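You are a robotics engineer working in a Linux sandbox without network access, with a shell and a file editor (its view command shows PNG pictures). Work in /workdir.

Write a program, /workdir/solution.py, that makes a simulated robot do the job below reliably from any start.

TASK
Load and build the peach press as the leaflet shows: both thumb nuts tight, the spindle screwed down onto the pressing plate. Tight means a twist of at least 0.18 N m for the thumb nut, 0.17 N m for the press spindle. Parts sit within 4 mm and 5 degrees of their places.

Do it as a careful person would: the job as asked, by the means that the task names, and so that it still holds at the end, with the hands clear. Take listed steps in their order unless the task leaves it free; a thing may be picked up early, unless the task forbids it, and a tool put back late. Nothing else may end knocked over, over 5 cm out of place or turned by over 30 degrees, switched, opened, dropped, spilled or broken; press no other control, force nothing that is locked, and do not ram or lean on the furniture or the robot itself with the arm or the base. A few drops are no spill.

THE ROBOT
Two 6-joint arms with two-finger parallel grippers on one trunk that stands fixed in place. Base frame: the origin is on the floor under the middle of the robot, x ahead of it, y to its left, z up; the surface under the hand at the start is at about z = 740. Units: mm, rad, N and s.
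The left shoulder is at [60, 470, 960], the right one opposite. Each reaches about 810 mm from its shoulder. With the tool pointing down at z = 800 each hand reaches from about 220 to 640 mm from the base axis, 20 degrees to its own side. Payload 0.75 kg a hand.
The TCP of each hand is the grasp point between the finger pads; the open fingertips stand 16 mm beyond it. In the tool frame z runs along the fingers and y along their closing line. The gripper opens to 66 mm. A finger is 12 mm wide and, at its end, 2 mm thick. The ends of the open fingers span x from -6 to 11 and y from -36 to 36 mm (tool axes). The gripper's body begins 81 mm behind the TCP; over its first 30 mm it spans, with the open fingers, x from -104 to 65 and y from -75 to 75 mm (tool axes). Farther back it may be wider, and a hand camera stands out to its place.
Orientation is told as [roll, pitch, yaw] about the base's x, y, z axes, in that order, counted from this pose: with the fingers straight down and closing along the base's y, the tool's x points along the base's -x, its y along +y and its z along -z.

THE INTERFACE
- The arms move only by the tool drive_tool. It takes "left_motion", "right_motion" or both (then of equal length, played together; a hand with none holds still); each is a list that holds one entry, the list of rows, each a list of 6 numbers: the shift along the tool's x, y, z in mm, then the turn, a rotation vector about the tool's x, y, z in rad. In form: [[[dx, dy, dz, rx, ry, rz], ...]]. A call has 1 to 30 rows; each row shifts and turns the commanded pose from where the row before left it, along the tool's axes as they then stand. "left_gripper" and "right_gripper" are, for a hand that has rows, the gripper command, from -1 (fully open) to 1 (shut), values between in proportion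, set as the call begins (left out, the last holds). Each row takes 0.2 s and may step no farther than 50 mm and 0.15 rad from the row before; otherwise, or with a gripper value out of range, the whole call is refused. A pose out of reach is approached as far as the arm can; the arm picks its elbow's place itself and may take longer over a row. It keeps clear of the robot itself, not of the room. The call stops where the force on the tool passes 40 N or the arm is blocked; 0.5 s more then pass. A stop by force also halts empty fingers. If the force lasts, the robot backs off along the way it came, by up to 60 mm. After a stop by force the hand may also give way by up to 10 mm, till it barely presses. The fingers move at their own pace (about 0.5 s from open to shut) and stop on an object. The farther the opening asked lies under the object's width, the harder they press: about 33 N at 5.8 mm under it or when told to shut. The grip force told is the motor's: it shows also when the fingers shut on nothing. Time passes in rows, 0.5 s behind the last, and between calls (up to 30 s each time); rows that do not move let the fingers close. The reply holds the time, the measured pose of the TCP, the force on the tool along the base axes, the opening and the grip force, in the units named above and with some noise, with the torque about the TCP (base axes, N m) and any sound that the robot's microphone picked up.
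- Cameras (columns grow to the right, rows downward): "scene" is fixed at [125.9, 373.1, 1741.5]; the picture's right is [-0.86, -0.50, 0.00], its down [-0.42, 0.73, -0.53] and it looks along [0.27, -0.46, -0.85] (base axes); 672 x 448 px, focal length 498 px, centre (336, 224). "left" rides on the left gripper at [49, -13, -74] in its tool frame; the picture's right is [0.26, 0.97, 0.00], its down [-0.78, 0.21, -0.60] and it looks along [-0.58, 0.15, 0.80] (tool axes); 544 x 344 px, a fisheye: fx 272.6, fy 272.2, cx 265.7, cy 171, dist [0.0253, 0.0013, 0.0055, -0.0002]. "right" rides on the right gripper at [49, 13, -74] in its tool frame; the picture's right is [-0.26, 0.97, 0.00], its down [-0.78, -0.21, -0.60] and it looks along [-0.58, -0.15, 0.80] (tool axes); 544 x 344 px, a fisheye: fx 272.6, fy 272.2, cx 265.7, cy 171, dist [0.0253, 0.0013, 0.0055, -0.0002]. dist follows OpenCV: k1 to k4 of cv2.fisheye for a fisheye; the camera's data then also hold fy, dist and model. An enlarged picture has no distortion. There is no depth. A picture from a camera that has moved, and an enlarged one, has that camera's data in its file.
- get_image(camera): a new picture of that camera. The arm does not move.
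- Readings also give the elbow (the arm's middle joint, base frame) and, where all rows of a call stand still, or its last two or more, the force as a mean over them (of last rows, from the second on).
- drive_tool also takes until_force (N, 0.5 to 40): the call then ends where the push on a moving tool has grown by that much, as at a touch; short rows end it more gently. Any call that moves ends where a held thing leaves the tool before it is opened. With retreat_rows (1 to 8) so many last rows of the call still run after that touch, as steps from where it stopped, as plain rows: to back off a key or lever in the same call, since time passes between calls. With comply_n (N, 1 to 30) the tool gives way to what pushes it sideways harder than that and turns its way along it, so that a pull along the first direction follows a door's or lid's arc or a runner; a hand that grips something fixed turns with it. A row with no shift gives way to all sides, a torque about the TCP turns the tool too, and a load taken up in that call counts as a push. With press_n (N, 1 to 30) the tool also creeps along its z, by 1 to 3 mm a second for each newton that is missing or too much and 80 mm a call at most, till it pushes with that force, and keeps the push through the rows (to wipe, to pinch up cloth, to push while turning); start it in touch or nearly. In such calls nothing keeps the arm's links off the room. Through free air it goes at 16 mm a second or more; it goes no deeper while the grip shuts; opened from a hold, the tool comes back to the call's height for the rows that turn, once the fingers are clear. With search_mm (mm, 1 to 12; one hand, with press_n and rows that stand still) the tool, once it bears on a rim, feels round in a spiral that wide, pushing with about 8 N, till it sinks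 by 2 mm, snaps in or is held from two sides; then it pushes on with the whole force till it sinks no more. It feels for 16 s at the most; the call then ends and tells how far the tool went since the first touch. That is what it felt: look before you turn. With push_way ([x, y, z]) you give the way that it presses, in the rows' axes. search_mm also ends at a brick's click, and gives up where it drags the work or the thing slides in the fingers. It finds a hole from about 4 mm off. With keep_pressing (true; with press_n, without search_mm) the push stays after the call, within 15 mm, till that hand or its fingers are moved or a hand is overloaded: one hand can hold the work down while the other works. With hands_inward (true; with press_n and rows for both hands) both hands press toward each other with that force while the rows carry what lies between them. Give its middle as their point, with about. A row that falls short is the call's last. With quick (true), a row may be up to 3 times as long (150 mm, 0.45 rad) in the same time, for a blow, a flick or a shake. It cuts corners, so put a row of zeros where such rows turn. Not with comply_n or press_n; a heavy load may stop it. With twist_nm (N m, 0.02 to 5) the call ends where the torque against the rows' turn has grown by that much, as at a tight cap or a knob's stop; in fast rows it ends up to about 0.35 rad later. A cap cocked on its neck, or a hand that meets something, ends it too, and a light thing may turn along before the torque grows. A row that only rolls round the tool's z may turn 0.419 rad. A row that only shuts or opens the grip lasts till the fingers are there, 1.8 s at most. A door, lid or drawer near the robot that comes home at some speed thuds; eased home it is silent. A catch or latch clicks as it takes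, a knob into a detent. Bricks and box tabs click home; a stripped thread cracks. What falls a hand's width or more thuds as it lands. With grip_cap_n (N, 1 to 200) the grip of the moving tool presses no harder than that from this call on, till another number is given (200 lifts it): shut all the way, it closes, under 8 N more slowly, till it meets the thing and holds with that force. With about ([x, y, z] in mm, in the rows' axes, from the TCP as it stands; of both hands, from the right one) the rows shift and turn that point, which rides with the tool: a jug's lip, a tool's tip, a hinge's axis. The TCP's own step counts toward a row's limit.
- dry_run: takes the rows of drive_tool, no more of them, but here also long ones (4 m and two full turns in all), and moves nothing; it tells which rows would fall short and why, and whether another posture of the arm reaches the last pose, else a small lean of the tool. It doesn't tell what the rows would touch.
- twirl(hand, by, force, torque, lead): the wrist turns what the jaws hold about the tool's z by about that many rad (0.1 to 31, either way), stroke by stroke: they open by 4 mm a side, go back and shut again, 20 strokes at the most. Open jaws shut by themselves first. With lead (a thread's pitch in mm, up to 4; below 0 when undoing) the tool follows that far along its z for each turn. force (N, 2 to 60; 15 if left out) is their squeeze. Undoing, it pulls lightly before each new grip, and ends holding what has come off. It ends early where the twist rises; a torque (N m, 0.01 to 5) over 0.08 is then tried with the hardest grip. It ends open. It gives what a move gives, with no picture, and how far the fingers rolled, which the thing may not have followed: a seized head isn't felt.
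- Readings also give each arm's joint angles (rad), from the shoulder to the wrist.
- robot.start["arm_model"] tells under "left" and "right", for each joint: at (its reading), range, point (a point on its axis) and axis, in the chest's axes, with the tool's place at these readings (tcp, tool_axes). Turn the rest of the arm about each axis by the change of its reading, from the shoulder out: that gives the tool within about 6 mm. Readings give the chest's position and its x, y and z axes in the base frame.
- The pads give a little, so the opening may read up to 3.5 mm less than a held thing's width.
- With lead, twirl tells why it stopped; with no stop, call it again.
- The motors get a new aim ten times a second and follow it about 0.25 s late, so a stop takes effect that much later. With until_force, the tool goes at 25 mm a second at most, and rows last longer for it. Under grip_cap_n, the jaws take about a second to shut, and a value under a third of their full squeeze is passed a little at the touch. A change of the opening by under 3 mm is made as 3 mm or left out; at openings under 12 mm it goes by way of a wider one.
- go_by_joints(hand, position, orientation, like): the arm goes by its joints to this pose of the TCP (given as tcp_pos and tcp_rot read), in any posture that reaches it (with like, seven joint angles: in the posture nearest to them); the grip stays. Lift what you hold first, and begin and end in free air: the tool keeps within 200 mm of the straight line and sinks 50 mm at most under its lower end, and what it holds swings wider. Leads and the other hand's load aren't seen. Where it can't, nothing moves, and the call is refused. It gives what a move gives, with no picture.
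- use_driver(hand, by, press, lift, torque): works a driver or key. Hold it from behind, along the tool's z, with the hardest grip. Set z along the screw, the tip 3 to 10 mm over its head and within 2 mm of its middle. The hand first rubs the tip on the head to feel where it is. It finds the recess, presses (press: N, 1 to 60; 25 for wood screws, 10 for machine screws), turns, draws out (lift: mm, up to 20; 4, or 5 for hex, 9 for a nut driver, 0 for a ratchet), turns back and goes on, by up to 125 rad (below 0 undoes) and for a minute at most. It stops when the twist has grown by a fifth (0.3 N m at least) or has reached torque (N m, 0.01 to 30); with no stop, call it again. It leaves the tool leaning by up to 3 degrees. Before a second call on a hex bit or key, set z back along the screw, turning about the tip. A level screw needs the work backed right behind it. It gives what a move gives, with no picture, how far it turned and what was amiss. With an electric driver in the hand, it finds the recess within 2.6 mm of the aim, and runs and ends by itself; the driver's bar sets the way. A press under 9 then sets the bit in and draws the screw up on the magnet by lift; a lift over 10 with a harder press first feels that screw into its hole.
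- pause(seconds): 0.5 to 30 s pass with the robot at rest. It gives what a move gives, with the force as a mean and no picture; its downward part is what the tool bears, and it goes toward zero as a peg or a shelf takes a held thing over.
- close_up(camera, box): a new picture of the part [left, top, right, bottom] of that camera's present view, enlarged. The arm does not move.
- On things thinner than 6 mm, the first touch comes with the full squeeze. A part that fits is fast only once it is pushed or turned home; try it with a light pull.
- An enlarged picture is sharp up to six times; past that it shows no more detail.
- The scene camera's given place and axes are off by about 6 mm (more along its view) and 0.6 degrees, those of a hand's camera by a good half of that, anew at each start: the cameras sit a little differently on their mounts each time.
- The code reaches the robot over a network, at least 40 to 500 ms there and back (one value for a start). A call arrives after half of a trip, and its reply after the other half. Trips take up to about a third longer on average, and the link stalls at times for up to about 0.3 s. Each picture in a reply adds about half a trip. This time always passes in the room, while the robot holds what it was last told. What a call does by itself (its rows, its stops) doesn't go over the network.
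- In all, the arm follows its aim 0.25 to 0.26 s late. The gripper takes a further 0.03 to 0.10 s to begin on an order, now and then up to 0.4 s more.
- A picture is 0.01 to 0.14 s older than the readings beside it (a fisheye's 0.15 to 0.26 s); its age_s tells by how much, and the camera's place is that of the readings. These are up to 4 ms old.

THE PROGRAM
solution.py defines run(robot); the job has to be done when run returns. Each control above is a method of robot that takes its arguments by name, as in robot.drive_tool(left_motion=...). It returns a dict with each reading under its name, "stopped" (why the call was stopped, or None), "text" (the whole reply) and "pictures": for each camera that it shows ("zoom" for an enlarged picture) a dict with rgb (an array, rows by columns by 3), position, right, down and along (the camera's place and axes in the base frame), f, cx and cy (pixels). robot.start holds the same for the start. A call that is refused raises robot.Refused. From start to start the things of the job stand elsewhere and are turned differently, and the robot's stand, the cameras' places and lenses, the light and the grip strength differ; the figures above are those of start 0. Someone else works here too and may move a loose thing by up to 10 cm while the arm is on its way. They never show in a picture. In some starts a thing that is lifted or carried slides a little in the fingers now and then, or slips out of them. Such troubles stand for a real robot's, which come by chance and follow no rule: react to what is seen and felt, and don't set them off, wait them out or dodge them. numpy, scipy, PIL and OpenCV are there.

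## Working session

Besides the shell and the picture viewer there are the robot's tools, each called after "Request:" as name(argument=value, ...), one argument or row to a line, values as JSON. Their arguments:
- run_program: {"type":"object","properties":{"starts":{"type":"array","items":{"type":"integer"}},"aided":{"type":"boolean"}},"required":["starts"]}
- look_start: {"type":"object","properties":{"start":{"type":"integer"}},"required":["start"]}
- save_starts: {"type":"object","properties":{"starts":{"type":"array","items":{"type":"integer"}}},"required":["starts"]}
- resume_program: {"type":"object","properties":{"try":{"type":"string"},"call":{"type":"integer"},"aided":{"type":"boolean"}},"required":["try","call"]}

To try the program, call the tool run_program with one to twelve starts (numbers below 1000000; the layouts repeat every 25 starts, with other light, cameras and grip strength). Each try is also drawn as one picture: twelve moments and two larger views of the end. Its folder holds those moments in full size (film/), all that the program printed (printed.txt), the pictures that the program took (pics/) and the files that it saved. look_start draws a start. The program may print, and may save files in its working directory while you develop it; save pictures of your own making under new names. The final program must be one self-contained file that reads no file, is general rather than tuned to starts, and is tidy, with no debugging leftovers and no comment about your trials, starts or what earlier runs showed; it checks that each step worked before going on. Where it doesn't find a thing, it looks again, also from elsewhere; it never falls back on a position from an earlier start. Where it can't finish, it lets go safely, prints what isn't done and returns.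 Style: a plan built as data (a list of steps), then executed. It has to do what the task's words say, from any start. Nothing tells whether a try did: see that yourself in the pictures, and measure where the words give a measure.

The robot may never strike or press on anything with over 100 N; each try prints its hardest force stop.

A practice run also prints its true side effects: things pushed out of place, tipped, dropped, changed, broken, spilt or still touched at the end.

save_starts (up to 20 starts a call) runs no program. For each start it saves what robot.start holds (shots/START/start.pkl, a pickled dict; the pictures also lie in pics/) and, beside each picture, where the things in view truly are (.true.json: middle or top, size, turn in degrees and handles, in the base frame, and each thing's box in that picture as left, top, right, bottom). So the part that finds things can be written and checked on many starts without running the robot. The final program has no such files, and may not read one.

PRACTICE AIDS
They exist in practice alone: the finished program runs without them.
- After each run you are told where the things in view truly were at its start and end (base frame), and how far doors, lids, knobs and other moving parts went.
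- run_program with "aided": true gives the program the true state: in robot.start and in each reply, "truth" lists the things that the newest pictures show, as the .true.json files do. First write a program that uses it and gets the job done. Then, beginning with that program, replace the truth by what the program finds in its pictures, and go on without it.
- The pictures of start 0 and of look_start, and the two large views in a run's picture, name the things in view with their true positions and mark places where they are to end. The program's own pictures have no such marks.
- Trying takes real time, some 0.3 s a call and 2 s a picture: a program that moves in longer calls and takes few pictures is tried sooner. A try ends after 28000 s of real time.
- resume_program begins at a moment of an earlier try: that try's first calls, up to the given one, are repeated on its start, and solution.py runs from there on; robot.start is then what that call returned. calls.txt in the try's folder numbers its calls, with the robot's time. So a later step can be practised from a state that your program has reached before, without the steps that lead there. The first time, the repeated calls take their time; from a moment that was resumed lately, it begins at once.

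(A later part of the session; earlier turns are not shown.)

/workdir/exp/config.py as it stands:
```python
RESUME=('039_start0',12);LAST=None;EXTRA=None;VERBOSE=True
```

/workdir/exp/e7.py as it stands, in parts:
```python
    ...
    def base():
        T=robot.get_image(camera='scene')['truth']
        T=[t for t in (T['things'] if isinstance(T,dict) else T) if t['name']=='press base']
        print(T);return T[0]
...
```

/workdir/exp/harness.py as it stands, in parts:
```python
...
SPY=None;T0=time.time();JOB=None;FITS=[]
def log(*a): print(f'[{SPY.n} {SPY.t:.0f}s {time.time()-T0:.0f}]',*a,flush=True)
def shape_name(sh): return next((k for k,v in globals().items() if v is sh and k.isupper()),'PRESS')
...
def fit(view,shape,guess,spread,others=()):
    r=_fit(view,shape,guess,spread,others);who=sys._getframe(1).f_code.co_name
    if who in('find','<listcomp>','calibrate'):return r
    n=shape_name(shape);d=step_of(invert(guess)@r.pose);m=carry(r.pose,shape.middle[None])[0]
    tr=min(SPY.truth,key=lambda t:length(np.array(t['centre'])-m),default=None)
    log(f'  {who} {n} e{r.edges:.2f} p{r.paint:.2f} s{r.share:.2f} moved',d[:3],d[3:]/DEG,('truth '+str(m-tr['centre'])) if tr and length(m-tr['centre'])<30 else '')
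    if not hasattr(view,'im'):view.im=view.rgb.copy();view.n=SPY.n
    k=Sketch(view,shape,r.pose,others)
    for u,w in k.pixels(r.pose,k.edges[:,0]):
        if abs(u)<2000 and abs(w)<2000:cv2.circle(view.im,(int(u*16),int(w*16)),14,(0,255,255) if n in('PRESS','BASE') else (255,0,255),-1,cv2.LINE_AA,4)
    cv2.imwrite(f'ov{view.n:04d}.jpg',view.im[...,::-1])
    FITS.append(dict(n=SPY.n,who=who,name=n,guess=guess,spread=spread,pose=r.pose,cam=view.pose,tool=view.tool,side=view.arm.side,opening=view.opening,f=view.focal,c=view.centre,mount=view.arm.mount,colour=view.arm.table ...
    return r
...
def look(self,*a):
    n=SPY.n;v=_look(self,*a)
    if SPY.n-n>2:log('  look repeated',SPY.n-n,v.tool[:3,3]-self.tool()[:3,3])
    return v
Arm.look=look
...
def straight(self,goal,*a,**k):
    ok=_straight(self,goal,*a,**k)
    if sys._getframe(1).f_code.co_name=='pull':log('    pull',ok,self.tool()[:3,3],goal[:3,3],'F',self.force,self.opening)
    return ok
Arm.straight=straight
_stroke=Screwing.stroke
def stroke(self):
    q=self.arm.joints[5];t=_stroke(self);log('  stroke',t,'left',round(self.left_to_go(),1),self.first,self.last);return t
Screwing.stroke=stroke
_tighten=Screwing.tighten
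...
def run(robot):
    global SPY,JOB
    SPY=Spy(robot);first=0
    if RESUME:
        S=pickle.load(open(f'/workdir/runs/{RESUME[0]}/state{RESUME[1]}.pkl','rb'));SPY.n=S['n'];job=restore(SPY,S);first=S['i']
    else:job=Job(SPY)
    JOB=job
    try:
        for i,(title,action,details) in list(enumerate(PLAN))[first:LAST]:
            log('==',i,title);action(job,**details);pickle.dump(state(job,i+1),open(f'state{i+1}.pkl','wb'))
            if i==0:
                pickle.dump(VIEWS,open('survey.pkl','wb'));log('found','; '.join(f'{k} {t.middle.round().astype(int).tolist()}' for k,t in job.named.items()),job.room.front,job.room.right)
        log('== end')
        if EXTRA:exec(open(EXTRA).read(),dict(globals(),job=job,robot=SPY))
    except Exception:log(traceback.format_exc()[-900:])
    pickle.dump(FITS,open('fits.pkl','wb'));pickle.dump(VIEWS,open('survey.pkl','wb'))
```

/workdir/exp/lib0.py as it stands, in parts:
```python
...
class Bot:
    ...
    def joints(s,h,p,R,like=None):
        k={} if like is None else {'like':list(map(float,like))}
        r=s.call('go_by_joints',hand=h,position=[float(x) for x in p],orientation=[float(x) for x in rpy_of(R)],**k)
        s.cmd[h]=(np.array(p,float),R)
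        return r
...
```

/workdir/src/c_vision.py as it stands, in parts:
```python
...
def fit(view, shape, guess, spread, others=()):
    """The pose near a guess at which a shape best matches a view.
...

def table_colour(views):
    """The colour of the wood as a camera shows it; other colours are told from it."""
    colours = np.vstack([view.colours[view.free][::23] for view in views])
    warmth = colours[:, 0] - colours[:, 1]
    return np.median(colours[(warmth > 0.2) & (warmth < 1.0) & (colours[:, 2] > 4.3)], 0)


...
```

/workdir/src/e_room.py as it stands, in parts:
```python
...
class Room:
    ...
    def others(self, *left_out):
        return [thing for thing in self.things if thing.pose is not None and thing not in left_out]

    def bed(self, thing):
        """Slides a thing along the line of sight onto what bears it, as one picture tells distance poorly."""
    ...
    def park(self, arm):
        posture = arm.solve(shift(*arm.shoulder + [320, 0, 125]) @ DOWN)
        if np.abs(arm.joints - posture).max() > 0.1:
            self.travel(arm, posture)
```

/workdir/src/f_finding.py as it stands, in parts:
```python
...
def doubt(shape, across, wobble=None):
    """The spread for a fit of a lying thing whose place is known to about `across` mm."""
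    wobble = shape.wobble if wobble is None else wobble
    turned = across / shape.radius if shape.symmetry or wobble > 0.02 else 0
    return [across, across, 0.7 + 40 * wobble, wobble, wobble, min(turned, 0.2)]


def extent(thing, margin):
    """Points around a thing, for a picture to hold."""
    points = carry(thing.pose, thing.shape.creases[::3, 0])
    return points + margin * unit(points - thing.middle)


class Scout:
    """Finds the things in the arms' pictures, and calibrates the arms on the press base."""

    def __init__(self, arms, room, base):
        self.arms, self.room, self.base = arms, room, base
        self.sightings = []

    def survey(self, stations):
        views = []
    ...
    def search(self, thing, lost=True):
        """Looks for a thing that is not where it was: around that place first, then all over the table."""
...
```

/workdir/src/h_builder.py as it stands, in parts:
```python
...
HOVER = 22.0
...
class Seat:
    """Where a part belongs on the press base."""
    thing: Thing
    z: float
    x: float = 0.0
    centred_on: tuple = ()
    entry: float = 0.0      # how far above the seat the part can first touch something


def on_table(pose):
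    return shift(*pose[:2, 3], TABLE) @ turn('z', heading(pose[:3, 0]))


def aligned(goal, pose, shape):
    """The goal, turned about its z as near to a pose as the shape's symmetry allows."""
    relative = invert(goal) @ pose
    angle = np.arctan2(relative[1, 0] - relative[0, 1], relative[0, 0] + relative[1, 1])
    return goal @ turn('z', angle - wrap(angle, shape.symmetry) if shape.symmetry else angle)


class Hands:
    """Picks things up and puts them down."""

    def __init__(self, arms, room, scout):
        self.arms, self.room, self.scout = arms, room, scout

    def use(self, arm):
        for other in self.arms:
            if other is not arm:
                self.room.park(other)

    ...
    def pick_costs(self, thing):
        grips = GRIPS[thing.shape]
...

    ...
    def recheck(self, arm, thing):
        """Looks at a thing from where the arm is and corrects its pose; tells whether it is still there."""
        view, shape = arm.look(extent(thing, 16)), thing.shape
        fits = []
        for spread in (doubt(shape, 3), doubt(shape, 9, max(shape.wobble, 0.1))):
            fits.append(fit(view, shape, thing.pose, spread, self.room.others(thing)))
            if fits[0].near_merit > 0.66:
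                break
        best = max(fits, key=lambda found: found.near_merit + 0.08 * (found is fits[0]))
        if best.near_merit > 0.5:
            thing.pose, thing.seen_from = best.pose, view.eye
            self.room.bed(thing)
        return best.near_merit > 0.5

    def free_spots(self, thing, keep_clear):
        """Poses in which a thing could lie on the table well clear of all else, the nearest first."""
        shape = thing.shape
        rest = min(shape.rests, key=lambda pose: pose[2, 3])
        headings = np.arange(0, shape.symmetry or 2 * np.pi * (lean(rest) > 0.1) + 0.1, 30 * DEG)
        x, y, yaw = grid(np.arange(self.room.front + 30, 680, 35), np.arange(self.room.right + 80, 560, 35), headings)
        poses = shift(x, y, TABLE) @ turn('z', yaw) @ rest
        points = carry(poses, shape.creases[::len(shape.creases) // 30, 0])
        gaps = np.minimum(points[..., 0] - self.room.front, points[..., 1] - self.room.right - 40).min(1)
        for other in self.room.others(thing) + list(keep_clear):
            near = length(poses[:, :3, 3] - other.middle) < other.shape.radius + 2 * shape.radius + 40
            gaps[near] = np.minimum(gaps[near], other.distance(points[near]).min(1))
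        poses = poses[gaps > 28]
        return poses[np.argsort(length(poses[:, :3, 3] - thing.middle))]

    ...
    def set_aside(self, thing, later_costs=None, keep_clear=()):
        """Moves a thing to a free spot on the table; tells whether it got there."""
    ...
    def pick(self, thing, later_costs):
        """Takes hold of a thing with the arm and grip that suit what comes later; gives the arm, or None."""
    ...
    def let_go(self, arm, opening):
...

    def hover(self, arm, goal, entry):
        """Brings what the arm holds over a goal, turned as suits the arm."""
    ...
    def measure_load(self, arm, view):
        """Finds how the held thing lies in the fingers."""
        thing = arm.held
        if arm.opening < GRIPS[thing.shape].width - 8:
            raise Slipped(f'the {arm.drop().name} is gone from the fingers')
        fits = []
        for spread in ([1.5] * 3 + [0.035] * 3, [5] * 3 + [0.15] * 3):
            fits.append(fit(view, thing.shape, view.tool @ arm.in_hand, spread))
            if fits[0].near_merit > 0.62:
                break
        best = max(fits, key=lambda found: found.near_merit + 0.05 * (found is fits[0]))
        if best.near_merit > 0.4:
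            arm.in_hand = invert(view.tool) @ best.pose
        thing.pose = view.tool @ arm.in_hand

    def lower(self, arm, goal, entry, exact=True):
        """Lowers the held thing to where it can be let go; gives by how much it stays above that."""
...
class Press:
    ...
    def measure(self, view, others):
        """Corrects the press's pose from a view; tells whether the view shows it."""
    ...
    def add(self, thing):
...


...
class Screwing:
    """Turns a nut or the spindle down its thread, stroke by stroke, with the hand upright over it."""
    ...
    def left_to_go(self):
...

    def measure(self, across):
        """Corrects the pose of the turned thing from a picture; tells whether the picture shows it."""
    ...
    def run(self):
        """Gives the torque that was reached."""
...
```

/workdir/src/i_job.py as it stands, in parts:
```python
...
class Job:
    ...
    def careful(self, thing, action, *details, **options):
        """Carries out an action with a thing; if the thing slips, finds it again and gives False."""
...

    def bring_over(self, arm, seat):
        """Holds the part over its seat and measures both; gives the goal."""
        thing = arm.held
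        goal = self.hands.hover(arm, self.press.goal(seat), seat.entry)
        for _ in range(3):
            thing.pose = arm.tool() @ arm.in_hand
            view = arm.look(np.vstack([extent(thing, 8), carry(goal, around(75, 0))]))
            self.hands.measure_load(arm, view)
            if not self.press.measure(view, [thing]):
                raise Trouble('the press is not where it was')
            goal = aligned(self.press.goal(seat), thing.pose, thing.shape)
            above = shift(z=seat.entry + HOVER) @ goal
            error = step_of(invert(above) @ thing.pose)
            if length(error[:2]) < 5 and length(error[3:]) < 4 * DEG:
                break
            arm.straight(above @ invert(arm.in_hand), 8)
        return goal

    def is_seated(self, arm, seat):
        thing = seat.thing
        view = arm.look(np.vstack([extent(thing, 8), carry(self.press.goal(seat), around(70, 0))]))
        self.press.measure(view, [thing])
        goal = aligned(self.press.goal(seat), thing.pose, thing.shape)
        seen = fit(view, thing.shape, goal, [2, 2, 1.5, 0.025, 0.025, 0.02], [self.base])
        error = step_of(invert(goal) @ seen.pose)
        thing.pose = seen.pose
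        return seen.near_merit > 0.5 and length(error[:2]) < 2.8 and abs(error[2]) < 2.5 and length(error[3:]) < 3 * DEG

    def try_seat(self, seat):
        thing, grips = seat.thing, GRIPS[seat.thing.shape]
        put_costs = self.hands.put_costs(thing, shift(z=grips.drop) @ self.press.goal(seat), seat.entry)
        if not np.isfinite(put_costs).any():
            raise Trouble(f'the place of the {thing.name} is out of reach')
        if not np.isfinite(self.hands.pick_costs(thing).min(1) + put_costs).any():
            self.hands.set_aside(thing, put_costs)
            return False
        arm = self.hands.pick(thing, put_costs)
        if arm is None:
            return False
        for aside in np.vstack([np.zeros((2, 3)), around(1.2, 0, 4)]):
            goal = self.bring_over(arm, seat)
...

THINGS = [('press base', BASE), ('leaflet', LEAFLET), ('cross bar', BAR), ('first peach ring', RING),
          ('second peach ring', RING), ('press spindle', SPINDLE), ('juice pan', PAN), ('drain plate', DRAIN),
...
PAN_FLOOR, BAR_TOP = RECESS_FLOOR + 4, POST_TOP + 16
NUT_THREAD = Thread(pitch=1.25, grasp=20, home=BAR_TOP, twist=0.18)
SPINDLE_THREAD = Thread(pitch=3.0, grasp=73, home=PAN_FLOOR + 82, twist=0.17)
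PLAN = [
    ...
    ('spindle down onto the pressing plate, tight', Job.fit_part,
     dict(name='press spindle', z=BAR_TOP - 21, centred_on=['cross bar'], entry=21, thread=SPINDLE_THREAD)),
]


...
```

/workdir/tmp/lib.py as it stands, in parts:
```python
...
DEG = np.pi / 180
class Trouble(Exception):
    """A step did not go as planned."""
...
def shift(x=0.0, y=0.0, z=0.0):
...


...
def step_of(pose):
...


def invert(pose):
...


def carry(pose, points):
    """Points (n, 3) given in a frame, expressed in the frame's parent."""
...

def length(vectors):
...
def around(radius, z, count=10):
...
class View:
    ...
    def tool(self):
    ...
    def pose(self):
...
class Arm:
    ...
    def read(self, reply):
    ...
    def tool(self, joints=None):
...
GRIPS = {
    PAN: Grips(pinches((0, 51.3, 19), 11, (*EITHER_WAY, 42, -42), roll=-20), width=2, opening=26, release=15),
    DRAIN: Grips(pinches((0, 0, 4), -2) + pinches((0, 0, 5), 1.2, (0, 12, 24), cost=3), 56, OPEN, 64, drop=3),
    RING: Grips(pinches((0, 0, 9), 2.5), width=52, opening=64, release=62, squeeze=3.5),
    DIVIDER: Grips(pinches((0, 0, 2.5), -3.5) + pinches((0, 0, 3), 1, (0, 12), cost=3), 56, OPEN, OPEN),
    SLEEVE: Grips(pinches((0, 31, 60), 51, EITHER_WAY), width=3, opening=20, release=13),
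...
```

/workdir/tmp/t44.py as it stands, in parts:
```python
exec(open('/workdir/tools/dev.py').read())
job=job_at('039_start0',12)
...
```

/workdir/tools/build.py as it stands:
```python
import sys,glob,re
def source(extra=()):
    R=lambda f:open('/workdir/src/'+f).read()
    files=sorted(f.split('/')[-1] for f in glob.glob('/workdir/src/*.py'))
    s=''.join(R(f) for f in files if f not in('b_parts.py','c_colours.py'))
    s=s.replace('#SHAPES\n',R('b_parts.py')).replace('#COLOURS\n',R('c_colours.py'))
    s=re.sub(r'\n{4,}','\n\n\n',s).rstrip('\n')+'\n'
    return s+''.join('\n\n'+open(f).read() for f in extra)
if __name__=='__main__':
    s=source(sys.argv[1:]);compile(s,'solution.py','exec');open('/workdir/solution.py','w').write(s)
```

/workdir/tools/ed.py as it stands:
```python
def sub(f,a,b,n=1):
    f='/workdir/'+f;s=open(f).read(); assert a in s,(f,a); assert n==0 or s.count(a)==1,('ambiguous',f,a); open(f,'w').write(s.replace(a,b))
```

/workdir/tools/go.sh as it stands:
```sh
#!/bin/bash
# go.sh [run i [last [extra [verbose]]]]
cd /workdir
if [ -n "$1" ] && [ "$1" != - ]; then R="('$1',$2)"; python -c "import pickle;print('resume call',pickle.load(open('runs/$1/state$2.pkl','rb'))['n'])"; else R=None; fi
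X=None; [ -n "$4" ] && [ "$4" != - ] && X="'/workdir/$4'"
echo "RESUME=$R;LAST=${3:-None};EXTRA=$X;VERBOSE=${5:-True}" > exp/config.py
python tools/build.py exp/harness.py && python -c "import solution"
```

Request:
resume_program(
  try="039_start0",
  call=941,
  aided=true,
)

```text
start 0: the program ran to its end; ended at 1813 s after 147 calls; force stops 0; side effects: none; picture: runs/041_start0/film.png
truly, at the start (base frame, mm): press base middle [418.0, -176.0, 811.0], turned 6.0 degrees; juice pan middle [427.0, 89.0, 753.0], turned -103.0 degrees; drain plate middle [681.0, 151.0, 764.0], turned -122.0 degrees; press sleeve middle [486.0, 281.0, 773.0], turned 105.0 degrees; peach ring middle [375.0, -426.0, 752.0], turned -87.0 degrees; divider plate middle [725.0, 224.0, 762.0], turned -122.0 degrees; peach ring middle [379.0, -502.0, 752.0], turned -87.0 degrees; pressing plate middle [636.0, 79.0, 779.0], turned -122.0 degrees; cross bar middle [523.0, -391.0, 752.0], turned 16.0 degrees; thumb nut middle [508.0, -296.0, 748.0], turned 1.0 degrees; press spindle middle [729.0, -533.0, 756.0], turned 26.0 degrees; fruit dish middle [377.0, -464.0, 744.0], turned -87.0 degrees; spindle rest middle [593.0, -490.0, 760.0], turned -95.0 degrees; plate board middle [681.0, 151.0, 750.0], turned -122.0 degrees
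truly, at the end (base frame, mm): press base middle [380.0, -126.0, 811.0], turned -5.0 degrees; juice pan middle [380.0, -125.0, 765.0], turned -65.0 degrees; press sleeve middle [379.0, -124.0, 789.0], turned 165.0 degrees; peach ring middle [380.0, -121.0, 792.0], turned -51.0 degrees; pressing plate middle [380.0, -125.0, 819.0], turned -174.0 degrees; cross bar middle [379.0, -126.0, 863.0], turned -5.0 degrees; thumb nut middle [302.0, -119.0, 879.0], turned -76.0 degrees; thumb nut middle [458.0, -133.0, 879.0], turned 8.0 degrees; press spindle middle [379.0, -126.0, 879.0], turned -139.0 degrees; fruit dish middle [377.0, -464.0, 744.0], turned -87.0 degrees
.5  -0.3 -16.1] truth [-2.6 -3.  -2.1]
[1008 1655s 140]     settle True 3 [-0.7  0.2  0.6] [ 0.3  0.3 -0.3] F [-2.8 -2.8 -4.4]
[1009 1658s 150]   grip right 49.5 7.6 tilt 0 q [0.81, 0.43, 1.43, 0.04, 1.27, -2.8]
[1013 1670s 185]   stroke False left 8.2 -2.8 2.8
[1015 1671s 187]   measure SPINDLE e0.69 p0.86 s0.87 moved [0.5 0.1 0.8] [ 0.3 -0.5 47.8] truth [-3.  -2.8 -2. ]
[1020 1677s 191]     settle False 5 [ 0.7 -0.6  0.6] [ 0.   0.6 -0.3] F [-1.6 -1.8 -2. ]
[1021 1681s 199]   grip right 49.1 7.0 tilt 1 q [0.81, 0.44, 1.43, 0.04, 1.28, -2.8]
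[1025 1692s 232]   stroke False left 6.4 -2.8 2.8
[1027 1693s 234]   measure SPINDLE e0.74 p0.87 s0.80 moved [0.1 0.3 1.4] [  0.1  -0.7 -14.1] truth [-3.1 -3.1 -2.3]
[1030 1698s 238]     settle True 3 [-0.2 -0.1  0.5] [ 0.1  0.2 -0.1] F [4.8 5.2 2.6]
[1031 1702s 247]   grip right 49.1 7.5 tilt 0 q [0.81, 0.43, 1.45, 0.04, 1.26, -2.8]
[1035 1712s 272]   stroke False left 5.1 -2.8 2.8
[1037 1714s 275]   measure SPINDLE e0.75 p0.93 s0.81 moved [-0.3 -0.   1.4] [  0.1  -0.6 -15.3] truth [-1.8 -3.2 -1.5]
[1040 1718s 277]     settle True 3 [0.2 0.6 1.2] [ 0.2  0.6 -0.3] F [-3.  -2.5 -3.2]
[1041 1721s 284]   grip right 49.1 7.2 tilt 0 q [0.81, 0.44, 1.43, 0.04, 1.27, -2.8]
[1045 1731s 307]   stroke False left 3.8 -2.8 2.8
[1047 1733s 309]   measure SPINDLE e0.73 p0.89 s0.87 moved [-0.2  0.2  1.2] [ 0.2 -0.6 43.4] truth [-1.7 -3.2 -2. ]
[1052 1740s 313]     settle False 5 [0.8 0.6 1.4] [-0.8  0.5  0.1] F [ 1.5  2.  -0.4]
[1053 1743s 320]   grip right 49.3 7.5 tilt 1 q [0.81, 0.45, 1.42, 0.03, 1.28, -2.8]
[1058 1762s 382]   stroke False left 2.3 -2.8 2.8
[1060 1763s 384]   measure SPINDLE e0.77 p0.85 s0.84 moved [ 0.1 -0.4  1.5] [-0.6 -0.4 44.5] truth [-1.9 -3.1 -1.2]
[1062 1768s 386]     settle True 2 [-0.1  0.3 -1. ] [ 0.1  0.2 -0. ] F [4.8 5.7 1.4]
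[1063 1771s 395]   grip right 49.1 6.2 tilt 0 q [0.81, 0.44, 1.45, 0.03, 1.25, -2.8]
[1066 1785s 446] !! drive_tool ['stopped in row 6 (right hand): the torque grew by the amount asked; the commanded pose is now the measured one']
[1069 1791s 451]   stroke True left 1.6 -2.8 2.8
[1071 1792s 454]   measure SPINDLE e0.79 p0.88 s0.86 moved [-0.2  0.8  1.3] [ -0.   -0.2 -19.6] truth [-1.5 -2.1 -1.2]
[1074 1796s 457]     settle True 3 [-0.4  0.5 -0.1] [-0.4  0.2  0.2] F [-3.5 -3.3 -3.9]
[1080 1803s 464]   grip right 48.8 33.0 tilt 1 q [0.81, 0.44, 1.43, 0.02, 1.27, -2.66]
[1085 1808s 487]   tighten 0.29 11 left 2.8
press spindle: 0.29 N m, 2.8 mm over its seat
[1088 1813s 489] == end
```

```bash
cd /workdir
python - <<'E'
import sys,re;sys.path.insert(0,'/workdir/tools')
from ed import sub
sub('exp/harness.py','''_stroke=Screwing.stroke
def stroke(self):
    q=self.arm.joints[5];t=_stroke(self);log('  stroke',t,'left',round(self.left_to_go(),1),self.first,self.last);return t
''','''WATCH=globals().get('WATCH',False);KNOWN={}
def watch(tag,pic=False):
    if pic:
        t=SPY.get_image(camera='scene').get('truth');t=(t['things'] if isinstance(t,dict) else t) or []
    else:t=SPY.truth
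    out=[]
    for x in t:
        if x['name'] in('leaflet','thumb nut','press spindle') or length(np.array(x['centre'][:2])-JOB.base.pose[:2,3])>12:continue
        k=x['name'].split()[-2 if 'plate' in x['name'] else -1]+(str(int(x['centre'][2]>783)) if 'ring' in x['name'] else '');v=(*map(int,x['centre']),int(x['yaw']),x['tilt'])
        if KNOWN.get(k)!=v:out.append(f'{k}{v}'.replace(' ',''))
        KNOWN[k]=v
    if out:log('  ~',tag,*out)
_stroke=Screwing.stroke
def stroke(self):
    watch('before',WATCH);t=_stroke(self);log('  stroke',t,'left',round(self.left_to_go(),1),self.arm.force);watch('after',WATCH);return t
''')
sub('exp/harness.py','''    if SPY.n-n>2:log('  look repeated',SPY.n-n,v.tool[:3,3]-self.tool()[:3,3])
''','''    if JOB.press.seated:watch('look')
''')
sub('src/i_job.py',"pitch=3.0, grasp=73, home=PAN_FLOOR + 82","pitch=1.7, grasp=73, home=PAN_FLOOR + 84")
E
tools/go.sh 038_start0 10 11 - False; echo "WATCH=True" >> exp/config.py
```

```text
resume call 668
```

Request:
resume_program(
  try="038_start0",
  call=668,
  aided=true,
)

```text
start 0: the program ran to its end; ended at 1311 s after 152 calls; force stops 0; side effects: none; picture: runs/042_start0/film.png
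truly, at the start (base frame, mm): press base middle [418.0, -176.0, 811.0], turned 6.0 degrees; juice pan middle [427.0, 89.0, 753.0], turned -103.0 degrees; drain plate middle [681.0, 151.0, 764.0], turned -122.0 degrees; press sleeve middle [486.0, 281.0, 773.0], turned 105.0 degrees; peach ring middle [375.0, -426.0, 752.0], turned -87.0 degrees; divider plate middle [725.0, 224.0, 762.0], turned -122.0 degrees; peach ring middle [379.0, -502.0, 752.0], turned -87.0 degrees; pressing plate middle [636.0, 79.0, 779.0], turned -122.0 degrees; cross bar middle [523.0, -391.0, 752.0], turned 16.0 degrees; thumb nut middle [508.0, -296.0, 748.0], turned 1.0 degrees; press spindle middle [729.0, -533.0, 756.0], turned 26.0 degrees; fruit dish middle [377.0, -464.0, 744.0], turned -87.0 degrees; spindle rest middle [593.0, -490.0, 760.0], turned -95.0 degrees; plate board middle [681.0, 151.0, 750.0], turned -122.0 degrees
truly, at the end (base frame, mm): press base middle [380.0, -126.0, 811.0], turned -6.0 degrees; juice pan middle [380.0, -125.0, 765.0], turned -65.0 degrees; press sleeve middle [379.0, -124.0, 789.0], turned 164.0 degrees; peach ring middle [380.0, -120.0, 792.0], turned -51.0 degrees; pressing plate middle [380.0, -125.0, 819.0], turned -175.0 degrees; cross bar middle [380.0, -125.0, 863.0], turned -6.0 degrees; thumb nut middle [302.0, -118.0, 879.0], turned -81.0 degrees; thumb nut middle [508.0, -296.0, 748.0], turned 1.0 degrees; press spindle middle [729.0, -533.0, 756.0], turned 26.0 degrees; fruit dish middle [377.0, -464.0, 744.0], turned -87.0 degrees
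) bar(379,-125,863,-6,0)
[706 1122s 45]   measure PRESS e0.77 p0.71 s0.56 moved [0.3 0.1 0.2] [ 0.1 -0.  -0.1] truth [-1.1 -1.8  0.7]
[706 1122s 46]   is_seated NUT e0.79 p0.00 s1.00 moved [ 0.1  0.9 -1.2] [ 0.8 -0.3 -0. ] truth [-0.  -2.3 -1. ]
[710 1130s 50]   measure NUT e0.74 p1.00 s1.00 moved [-0.  -0.9  1.3] [0.  0.2 0. ] truth [-0.8 -2.1  0.3]
[718 1144s 64]   grip right 28.2 9.2 tilt 1 q [0.96, 0.32, 1.7, 0.03, 1.11, -2.8]
[722 1154s 84]   stroke False left 6.4 [2.4 2.4 2.8]
[725 1155s 87]   measure NUT e0.81 p1.00 s0.95 moved [ 0.3 -0.  -0.1] [ 0.2 -0.1 -0. ] truth [-0.9 -2.3  0.1]
[728 1161s 98]   grip right 27.7 5.5 tilt 1 q [0.95, 0.32, 1.69, 0.03, 1.12, -2.81]
[732 1171s 120]   stroke False left 5.2 [-0.6  3.2  1.9]
[735 1173s 123]   measure NUT e0.78 p1.00 s0.96 moved [ 0.1  0.1 -0. ] [-0.1  0.1  0. ] truth [-0.8 -2.5 -0.1]
[740 1181s 135]   grip right 27.9 6.5 tilt 1 q [0.95, 0.33, 1.68, 0.04, 1.13, -2.8]
[744 1191s 157]   stroke False left 4.0 [0.3 1.3 2.8]
[747 1192s 160]   measure NUT e0.79 p1.00 s0.96 moved [-0.1 -0.2 -0.1] [ 0.  -0.1  0. ] truth [-0.9 -2.3 -0.3]
[754 1202s 174]   grip right 27.9 7.4 tilt 0 q [0.95, 0.33, 1.68, 0.03, 1.13, -2.8]
[758 1212s 195]   stroke False left 2.8 [-2.6 -3.5  1. ]
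[761 1214s 197]   measure NUT e0.82 p1.00 s0.99 moved [-0.2  0.3  0.2] [-0.   0.1 -0. ] truth [-0.6 -2.2 -0.2]
[766 1222s 208]   grip right 27.9 7.5 tilt 1 q [0.95, 0.34, 1.67, 0.04, 1.15, -2.8]
[770 1232s 226]   stroke False left 1.9 [0.9 2.  2.3]
[773 1233s 229]   measure NUT e0.79 p1.00 s0.95 moved [ 0.2 -0.3 -0. ] [-0.  -0.2 -0. ] truth [-0.9 -2.3  0.6]
[779 1243s 241]   grip right 27.9 7.2 tilt 1 q [0.95, 0.33, 1.7, 0.04, 1.1, -2.81]
[784 1260s 283]   stroke False left 0.8 [ 1.2 -0.4  8.9]
[785 1260s 285]   ~ after bar(380,-125,863,-6,0)
[788 1263s 297]   measure NUT e0.77 p1.00 s0.87 moved [ 0.2  0.3 -0.2] [ 0.1 -0.   0. ] truth [-0.7 -2.6  0.3]
[791 1269s 313]   grip right 28.1 6.0 tilt 0 q [0.95, 0.33, 1.69, 0.03, 1.11, -2.81]
[794 1280s 353] !! drive_tool ['stopped in row 7 (right hand): the torque grew by the amount asked; the commanded pose is now the measured one']
[797 1286s 357]   stroke True left -0.4 [ 2.   4.2 -0.3]
[800 1288s 360]   measure NUT e0.78 p1.00 s1.00 moved [-0.1 -0.2  0.3] [-0.1  0.2 -0. ] truth [-0.8 -2.5  0.6]
[809 1298s 366]   grip right 27.5 32.8 tilt 0 q [0.96, 0.33, 1.68, 0.02, 1.12, -2.66]
[817 1306s 394]   tighten 0.32 14 left -0.1
first thumb nut: 0.32 N m, -0.1 mm over its seat
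[820 1311s 396] == end
```

```bash
cd /workdir && head -12 runs/042_start0/printed.txt | cut -c1-260; grep -n "~" runs/042_start0/printed.txt | cut -c1-200
```

```text
[668 0s 0] == 10 first thumb nut, tight
[672 1075s 6]   ~ look base(380,-126,811,-5,0) pan(380,-125,765,-65,0) sleeve(379,-124,789,164,0) ring1(380,-121,792,-51,0) pressing(380,-125,819,-174,0) bar(379,-125,863,-5,0)
[672 1075s 6]   recheck NUT e0.88 p0.39 s1.00 moved [ 0.4  1.1 -0.1] [ 0. -0.  0.] truth [-1.5 -3.1  0.2]
[690 1097s 17]   grip right 27.0 33.2 tilt 25 q [0.46, 1.08, 0.84, -0.08, 0.79, -2.86]
[694 1106s 25]   measure_load NUT e0.71 p0.43 s0.70 moved [ 0.6 -0.   0.1] [0.1 0.2 0. ] truth [-0.2 -2.   0.5]
[694 1106s 25]   measure PRESS e0.80 p0.66 s0.38 moved [-0.3 -0.6 -0.1] [ 0.2 -0.  -0.2] truth [-0.9 -1.6  0.4]
[706 1122s 45]   ~ look base(380,-126,811,-6,0) ring1(380,-120,792,-51,0) pressing(380,-125,819,-175,0) bar(379,-125,863,-6,0)
[706 1122s 45]   measure PRESS e0.77 p0.71 s0.56 moved [0.3 0.1 0.2] [ 0.1 -0.  -0.1] truth [-1.1 -1.8  0.7]
[706 1122s 46]   is_seated NUT e0.79 p0.00 s1.00 moved [ 0.1  0.9 -1.2] [ 0.8 -0.3 -0. ] truth [-0.  -2.3 -1. ]
[710 1130s 50]   measure NUT e0.74 p1.00 s1.00 moved [-0.  -0.9  1.3] [0.  0.2 0. ] truth [-0.8 -2.1  0.3]
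[718 1144s 64]   grip right 28.2 9.2 tilt 1 q [0.96, 0.32, 1.7, 0.03, 1.11, -2.8]
[722 1154s 84]   stroke False left 6.4 [2.4 2.4 2.8]
2:[672 1075s 6]   ~ look base(380,-126,811,-5,0) pan(380,-125,765,-65,0) sleeve(379,-124,789,164,0) ring1(380,-121,792,-51,0) pressing(380,-125,819,-174,0) bar(379,-125,863,-5,0)
7:[706 1122s 45]   ~ look base(380,-126,811,-6,0) ring1(380,-120,792,-51,0) pressing(380,-125,819,-175,0) bar(379,-125,863,-6,0)
28:[785 1260s 285]   ~ after bar(380,-125,863,-6,0)
```

```bash
cd /workdir && python - <<'E'
import sys,re;sys.path.insert(0,'/workdir/tools')
from ed import sub
def cut(f,a,b,new):
    s=open(f).read();i=s.index(a);j=s.index(b,i);open(f,'w').write(s[:i]+new+s[j:])
open('tools/ed.py','a').write('''def cut(f,a,b,new):
    f='/workdir/'+f;s=open(f).read();i=s.index(a);j=s.index(b,i) if b else len(s);open(f,'w').write(s[:i]+new+s[j:])
''')
sub('src/c_vision.py','''


def table_colour(views):''','''

def refit(view, shape, guess, near, wide, others=()):
    """A fit from close by: within the `near` spread, or within the `wide` one if that is clearly better."""
    first = fit(view, shape, guess, near, others)
    if first.near_merit > 0.66:
        return first
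    second = fit(view, shape, guess, wide, others)
    return second if second.near_merit > first.near_merit + 0.06 else first


def table_colour(views):''')
cut('src/h_builder.py','''        view, shape = arm.look(extent(thing, 16)), thing.shape''','''    def free_spots''','''        view, shape = arm.look(extent(thing, 16)), thing.shape
        seen = refit(view, shape, thing.pose, doubt(shape, 3), doubt(shape, 9, max(shape.wobble, 0.1)),
                     self.room.others(thing))
        if seen.near_merit > 0.5:
            thing.pose, thing.seen_from = seen.pose, view.eye
            self.room.bed(thing)
        return seen.near_merit > 0.5

''')
cut('src/h_builder.py','''        fits = []
        for spread in ([1.5]''','''        thing.pose = view.tool''','''        seen = refit(view, thing.shape, view.tool @ arm.in_hand, [1.5] * 3 + [0.035] * 3, [5] * 3 + [0.15] * 3)
        if seen.near_merit > 0.4:
            arm.in_hand = invert(view.tool) @ seen.pose
''')
sub('src/f_finding.py','''            self.room.bed(thing)
''','''            thing.pose = aligned(thing.pose, last_pose, thing.shape) if thing.shape.symmetry == np.pi else thing.pose
            self.room.bed(thing)
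''')
s=open('src/h_builder.py').read();i=s.index('def on_table');j=s.index('class Hands');blk=s[i:j];open('src/h_builder.py','w').write(s[:i]+s[j:])
sub('src/f_finding.py','class Scout:',blk+'class Scout:')
sub('src/h_builder.py',"    entry: float = 0.0      # how far above the seat the part can first touch something\n","    entry: float = 0.0      # how far above the seat the part can first touch something\n    leeway: float = 2.2     # how far aside it may end up\n")
cut('src/i_job.py','    def bring_over','THINGS = [','''    def bring_over(self, arm, seat):
        """Holds the part over its seat and measures both; gives the goal."""
        thing = arm.held
        goal = self.hands.hover(arm, self.press.goal(seat), seat.entry)
        for _ in range(4):
            thing.pose = arm.tool() @ arm.in_hand
            view = arm.look(np.vstack([extent(thing, 8), carry(goal, around(75, 0))]))
            self.hands.measure_load(arm, view)
            if not self.press.measure(view, [thing]):
                self.scout.search(self.base)
                self.hands.use(arm)
                goal = self.hands.hover(arm, self.press.goal(seat), seat.entry)
                continue
            goal = aligned(self.press.goal(seat), thing.pose, thing.shape)
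            above = shift(z=seat.entry + HOVER) @ goal
            error = step_of(invert(above) @ thing.pose)
            if length(error[:2]) < 5 and length(error[3:]) < 4 * DEG:
                return goal
            arm.straight(above @ invert(arm.in_hand), 8)
        raise Trouble(f'the {thing.name} could not be lined up with its place')

    def is_seated(self, arm, seat):
        thing = seat.thing
        view = arm.look(np.vstack([extent(thing, 8), carry(self.press.goal(seat), around(70, 0))]))
        self.press.measure(view, [thing])
        goal = aligned(self.press.goal(seat), thing.pose, thing.shape)
        seen = refit(view, thing.shape, goal, [2, 2, 1.5, 0.025, 0.025, 0.02], [6, 6, 6, 0.2, 0.2, 0.1], [self.base])
        if seen.near_merit < 0.45:
            self.scout.search(thing)
            return False
        error, thing.pose = step_of(invert(goal) @ seen.pose), seen.pose
        if length(error[:2]) < seat.leeway and abs(error[2]) < 2.8 and length(error[3:]) < 3.5 * DEG:
            return True
        print(f'{thing.name}: it does not sit well, taking it up again')
        seat.leeway = min(seat.leeway + 0.5, 3.2)
        return False

    def try_seat(self, seat):
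        thing, grips = seat.thing, GRIPS[seat.thing.shape]
        put_costs = self.hands.put_costs(thing, shift(z=grips.drop) @ self.press.goal(seat), seat.entry)
        if not np.isfinite(put_costs).any():
            raise Trouble(f'the place of the {thing.name} is out of reach')
        if not np.isfinite(self.hands.pick_costs(thing).min(1) + put_costs).any():
            self.hands.set_aside(thing, put_costs)
            return False
        arm = self.hands.pick(thing, put_costs)
        if arm is None:
            return False
        for aside in np.vstack([np.zeros((2, 3)), around(1.2, 0, 4)]):
            goal = self.bring_over(arm, seat)
            if self.hands.lower(arm, shift(*aside) @ goal, seat.entry) < 2:
                break
            print(f'{thing.name}: it does not go down, trying again')
            arm.straight(shift(z=seat.entry + HOVER) @ goal @ invert(arm.in_hand), 8)
        else:
            raise Trouble(f'the {thing.name} does not go into its place')
        self.hands.let_go(arm, grips.release)
        return self.is_seated(arm, seat)

    def fit_part(self, name, z, x=0.0, centred_on=(), entry=0.0, thread=None):
        thing = self.named[name]
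        seat = Seat(thing, z, x, [self.named[other] for other in centred_on], entry)
        if not any(self.careful(thing, self.try_seat, seat) for _ in range(10)):
            raise Trouble(f'the {name} could not be put in its place')
        if thread:
            screwing = Screwing(self.hands, self.press, thing, thread)
            twist = screwing.run()
            print(f'{name}: {twist:.2f} N m, {screwing.left_to_go():.1f} mm over its seat')
        self.press.add(thing)

    def stand_clear(self):
        for arm in self.arms:
            self.room.park(arm)


''')
sub('src/i_job.py',"thread=SPINDLE_THREAD)),\n","thread=SPINDLE_THREAD)),\n    ('hands clear', Job.stand_clear, {}),\n")
# harness: log to a file, short verdict printed
sub('exp/harness.py',"def log(*a): print(f'[{SPY.n} {SPY.t:.0f}s {time.time()-T0:.0f}]',*a,flush=True)","""import builtins
def log(*a):
    with open('log.txt','a') as f:builtins.print(f'[{SPY.n} {SPY.t:.0f}s {time.time()-T0:.0f}]',*a,file=f)
def print(*a):log('>>',*a)""")
sub('exp/harness.py',"    if who in('find'","    who=sys._getframe(2).f_code.co_name if who=='refit' else who\n    if who in('find'")
sub('exp/harness.py',"    except Exception:log(traceback.format_exc()[-900:])","    except Exception as e:log(traceback.format_exc()[-700:]);builtins.print('FAILED',i,repr(e)[:150])")
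E
grep -n "def on_table" src/*.py; tools/go.sh - - None - True
```

```text
src/f_finding.py:22:def on_table(pose):
```

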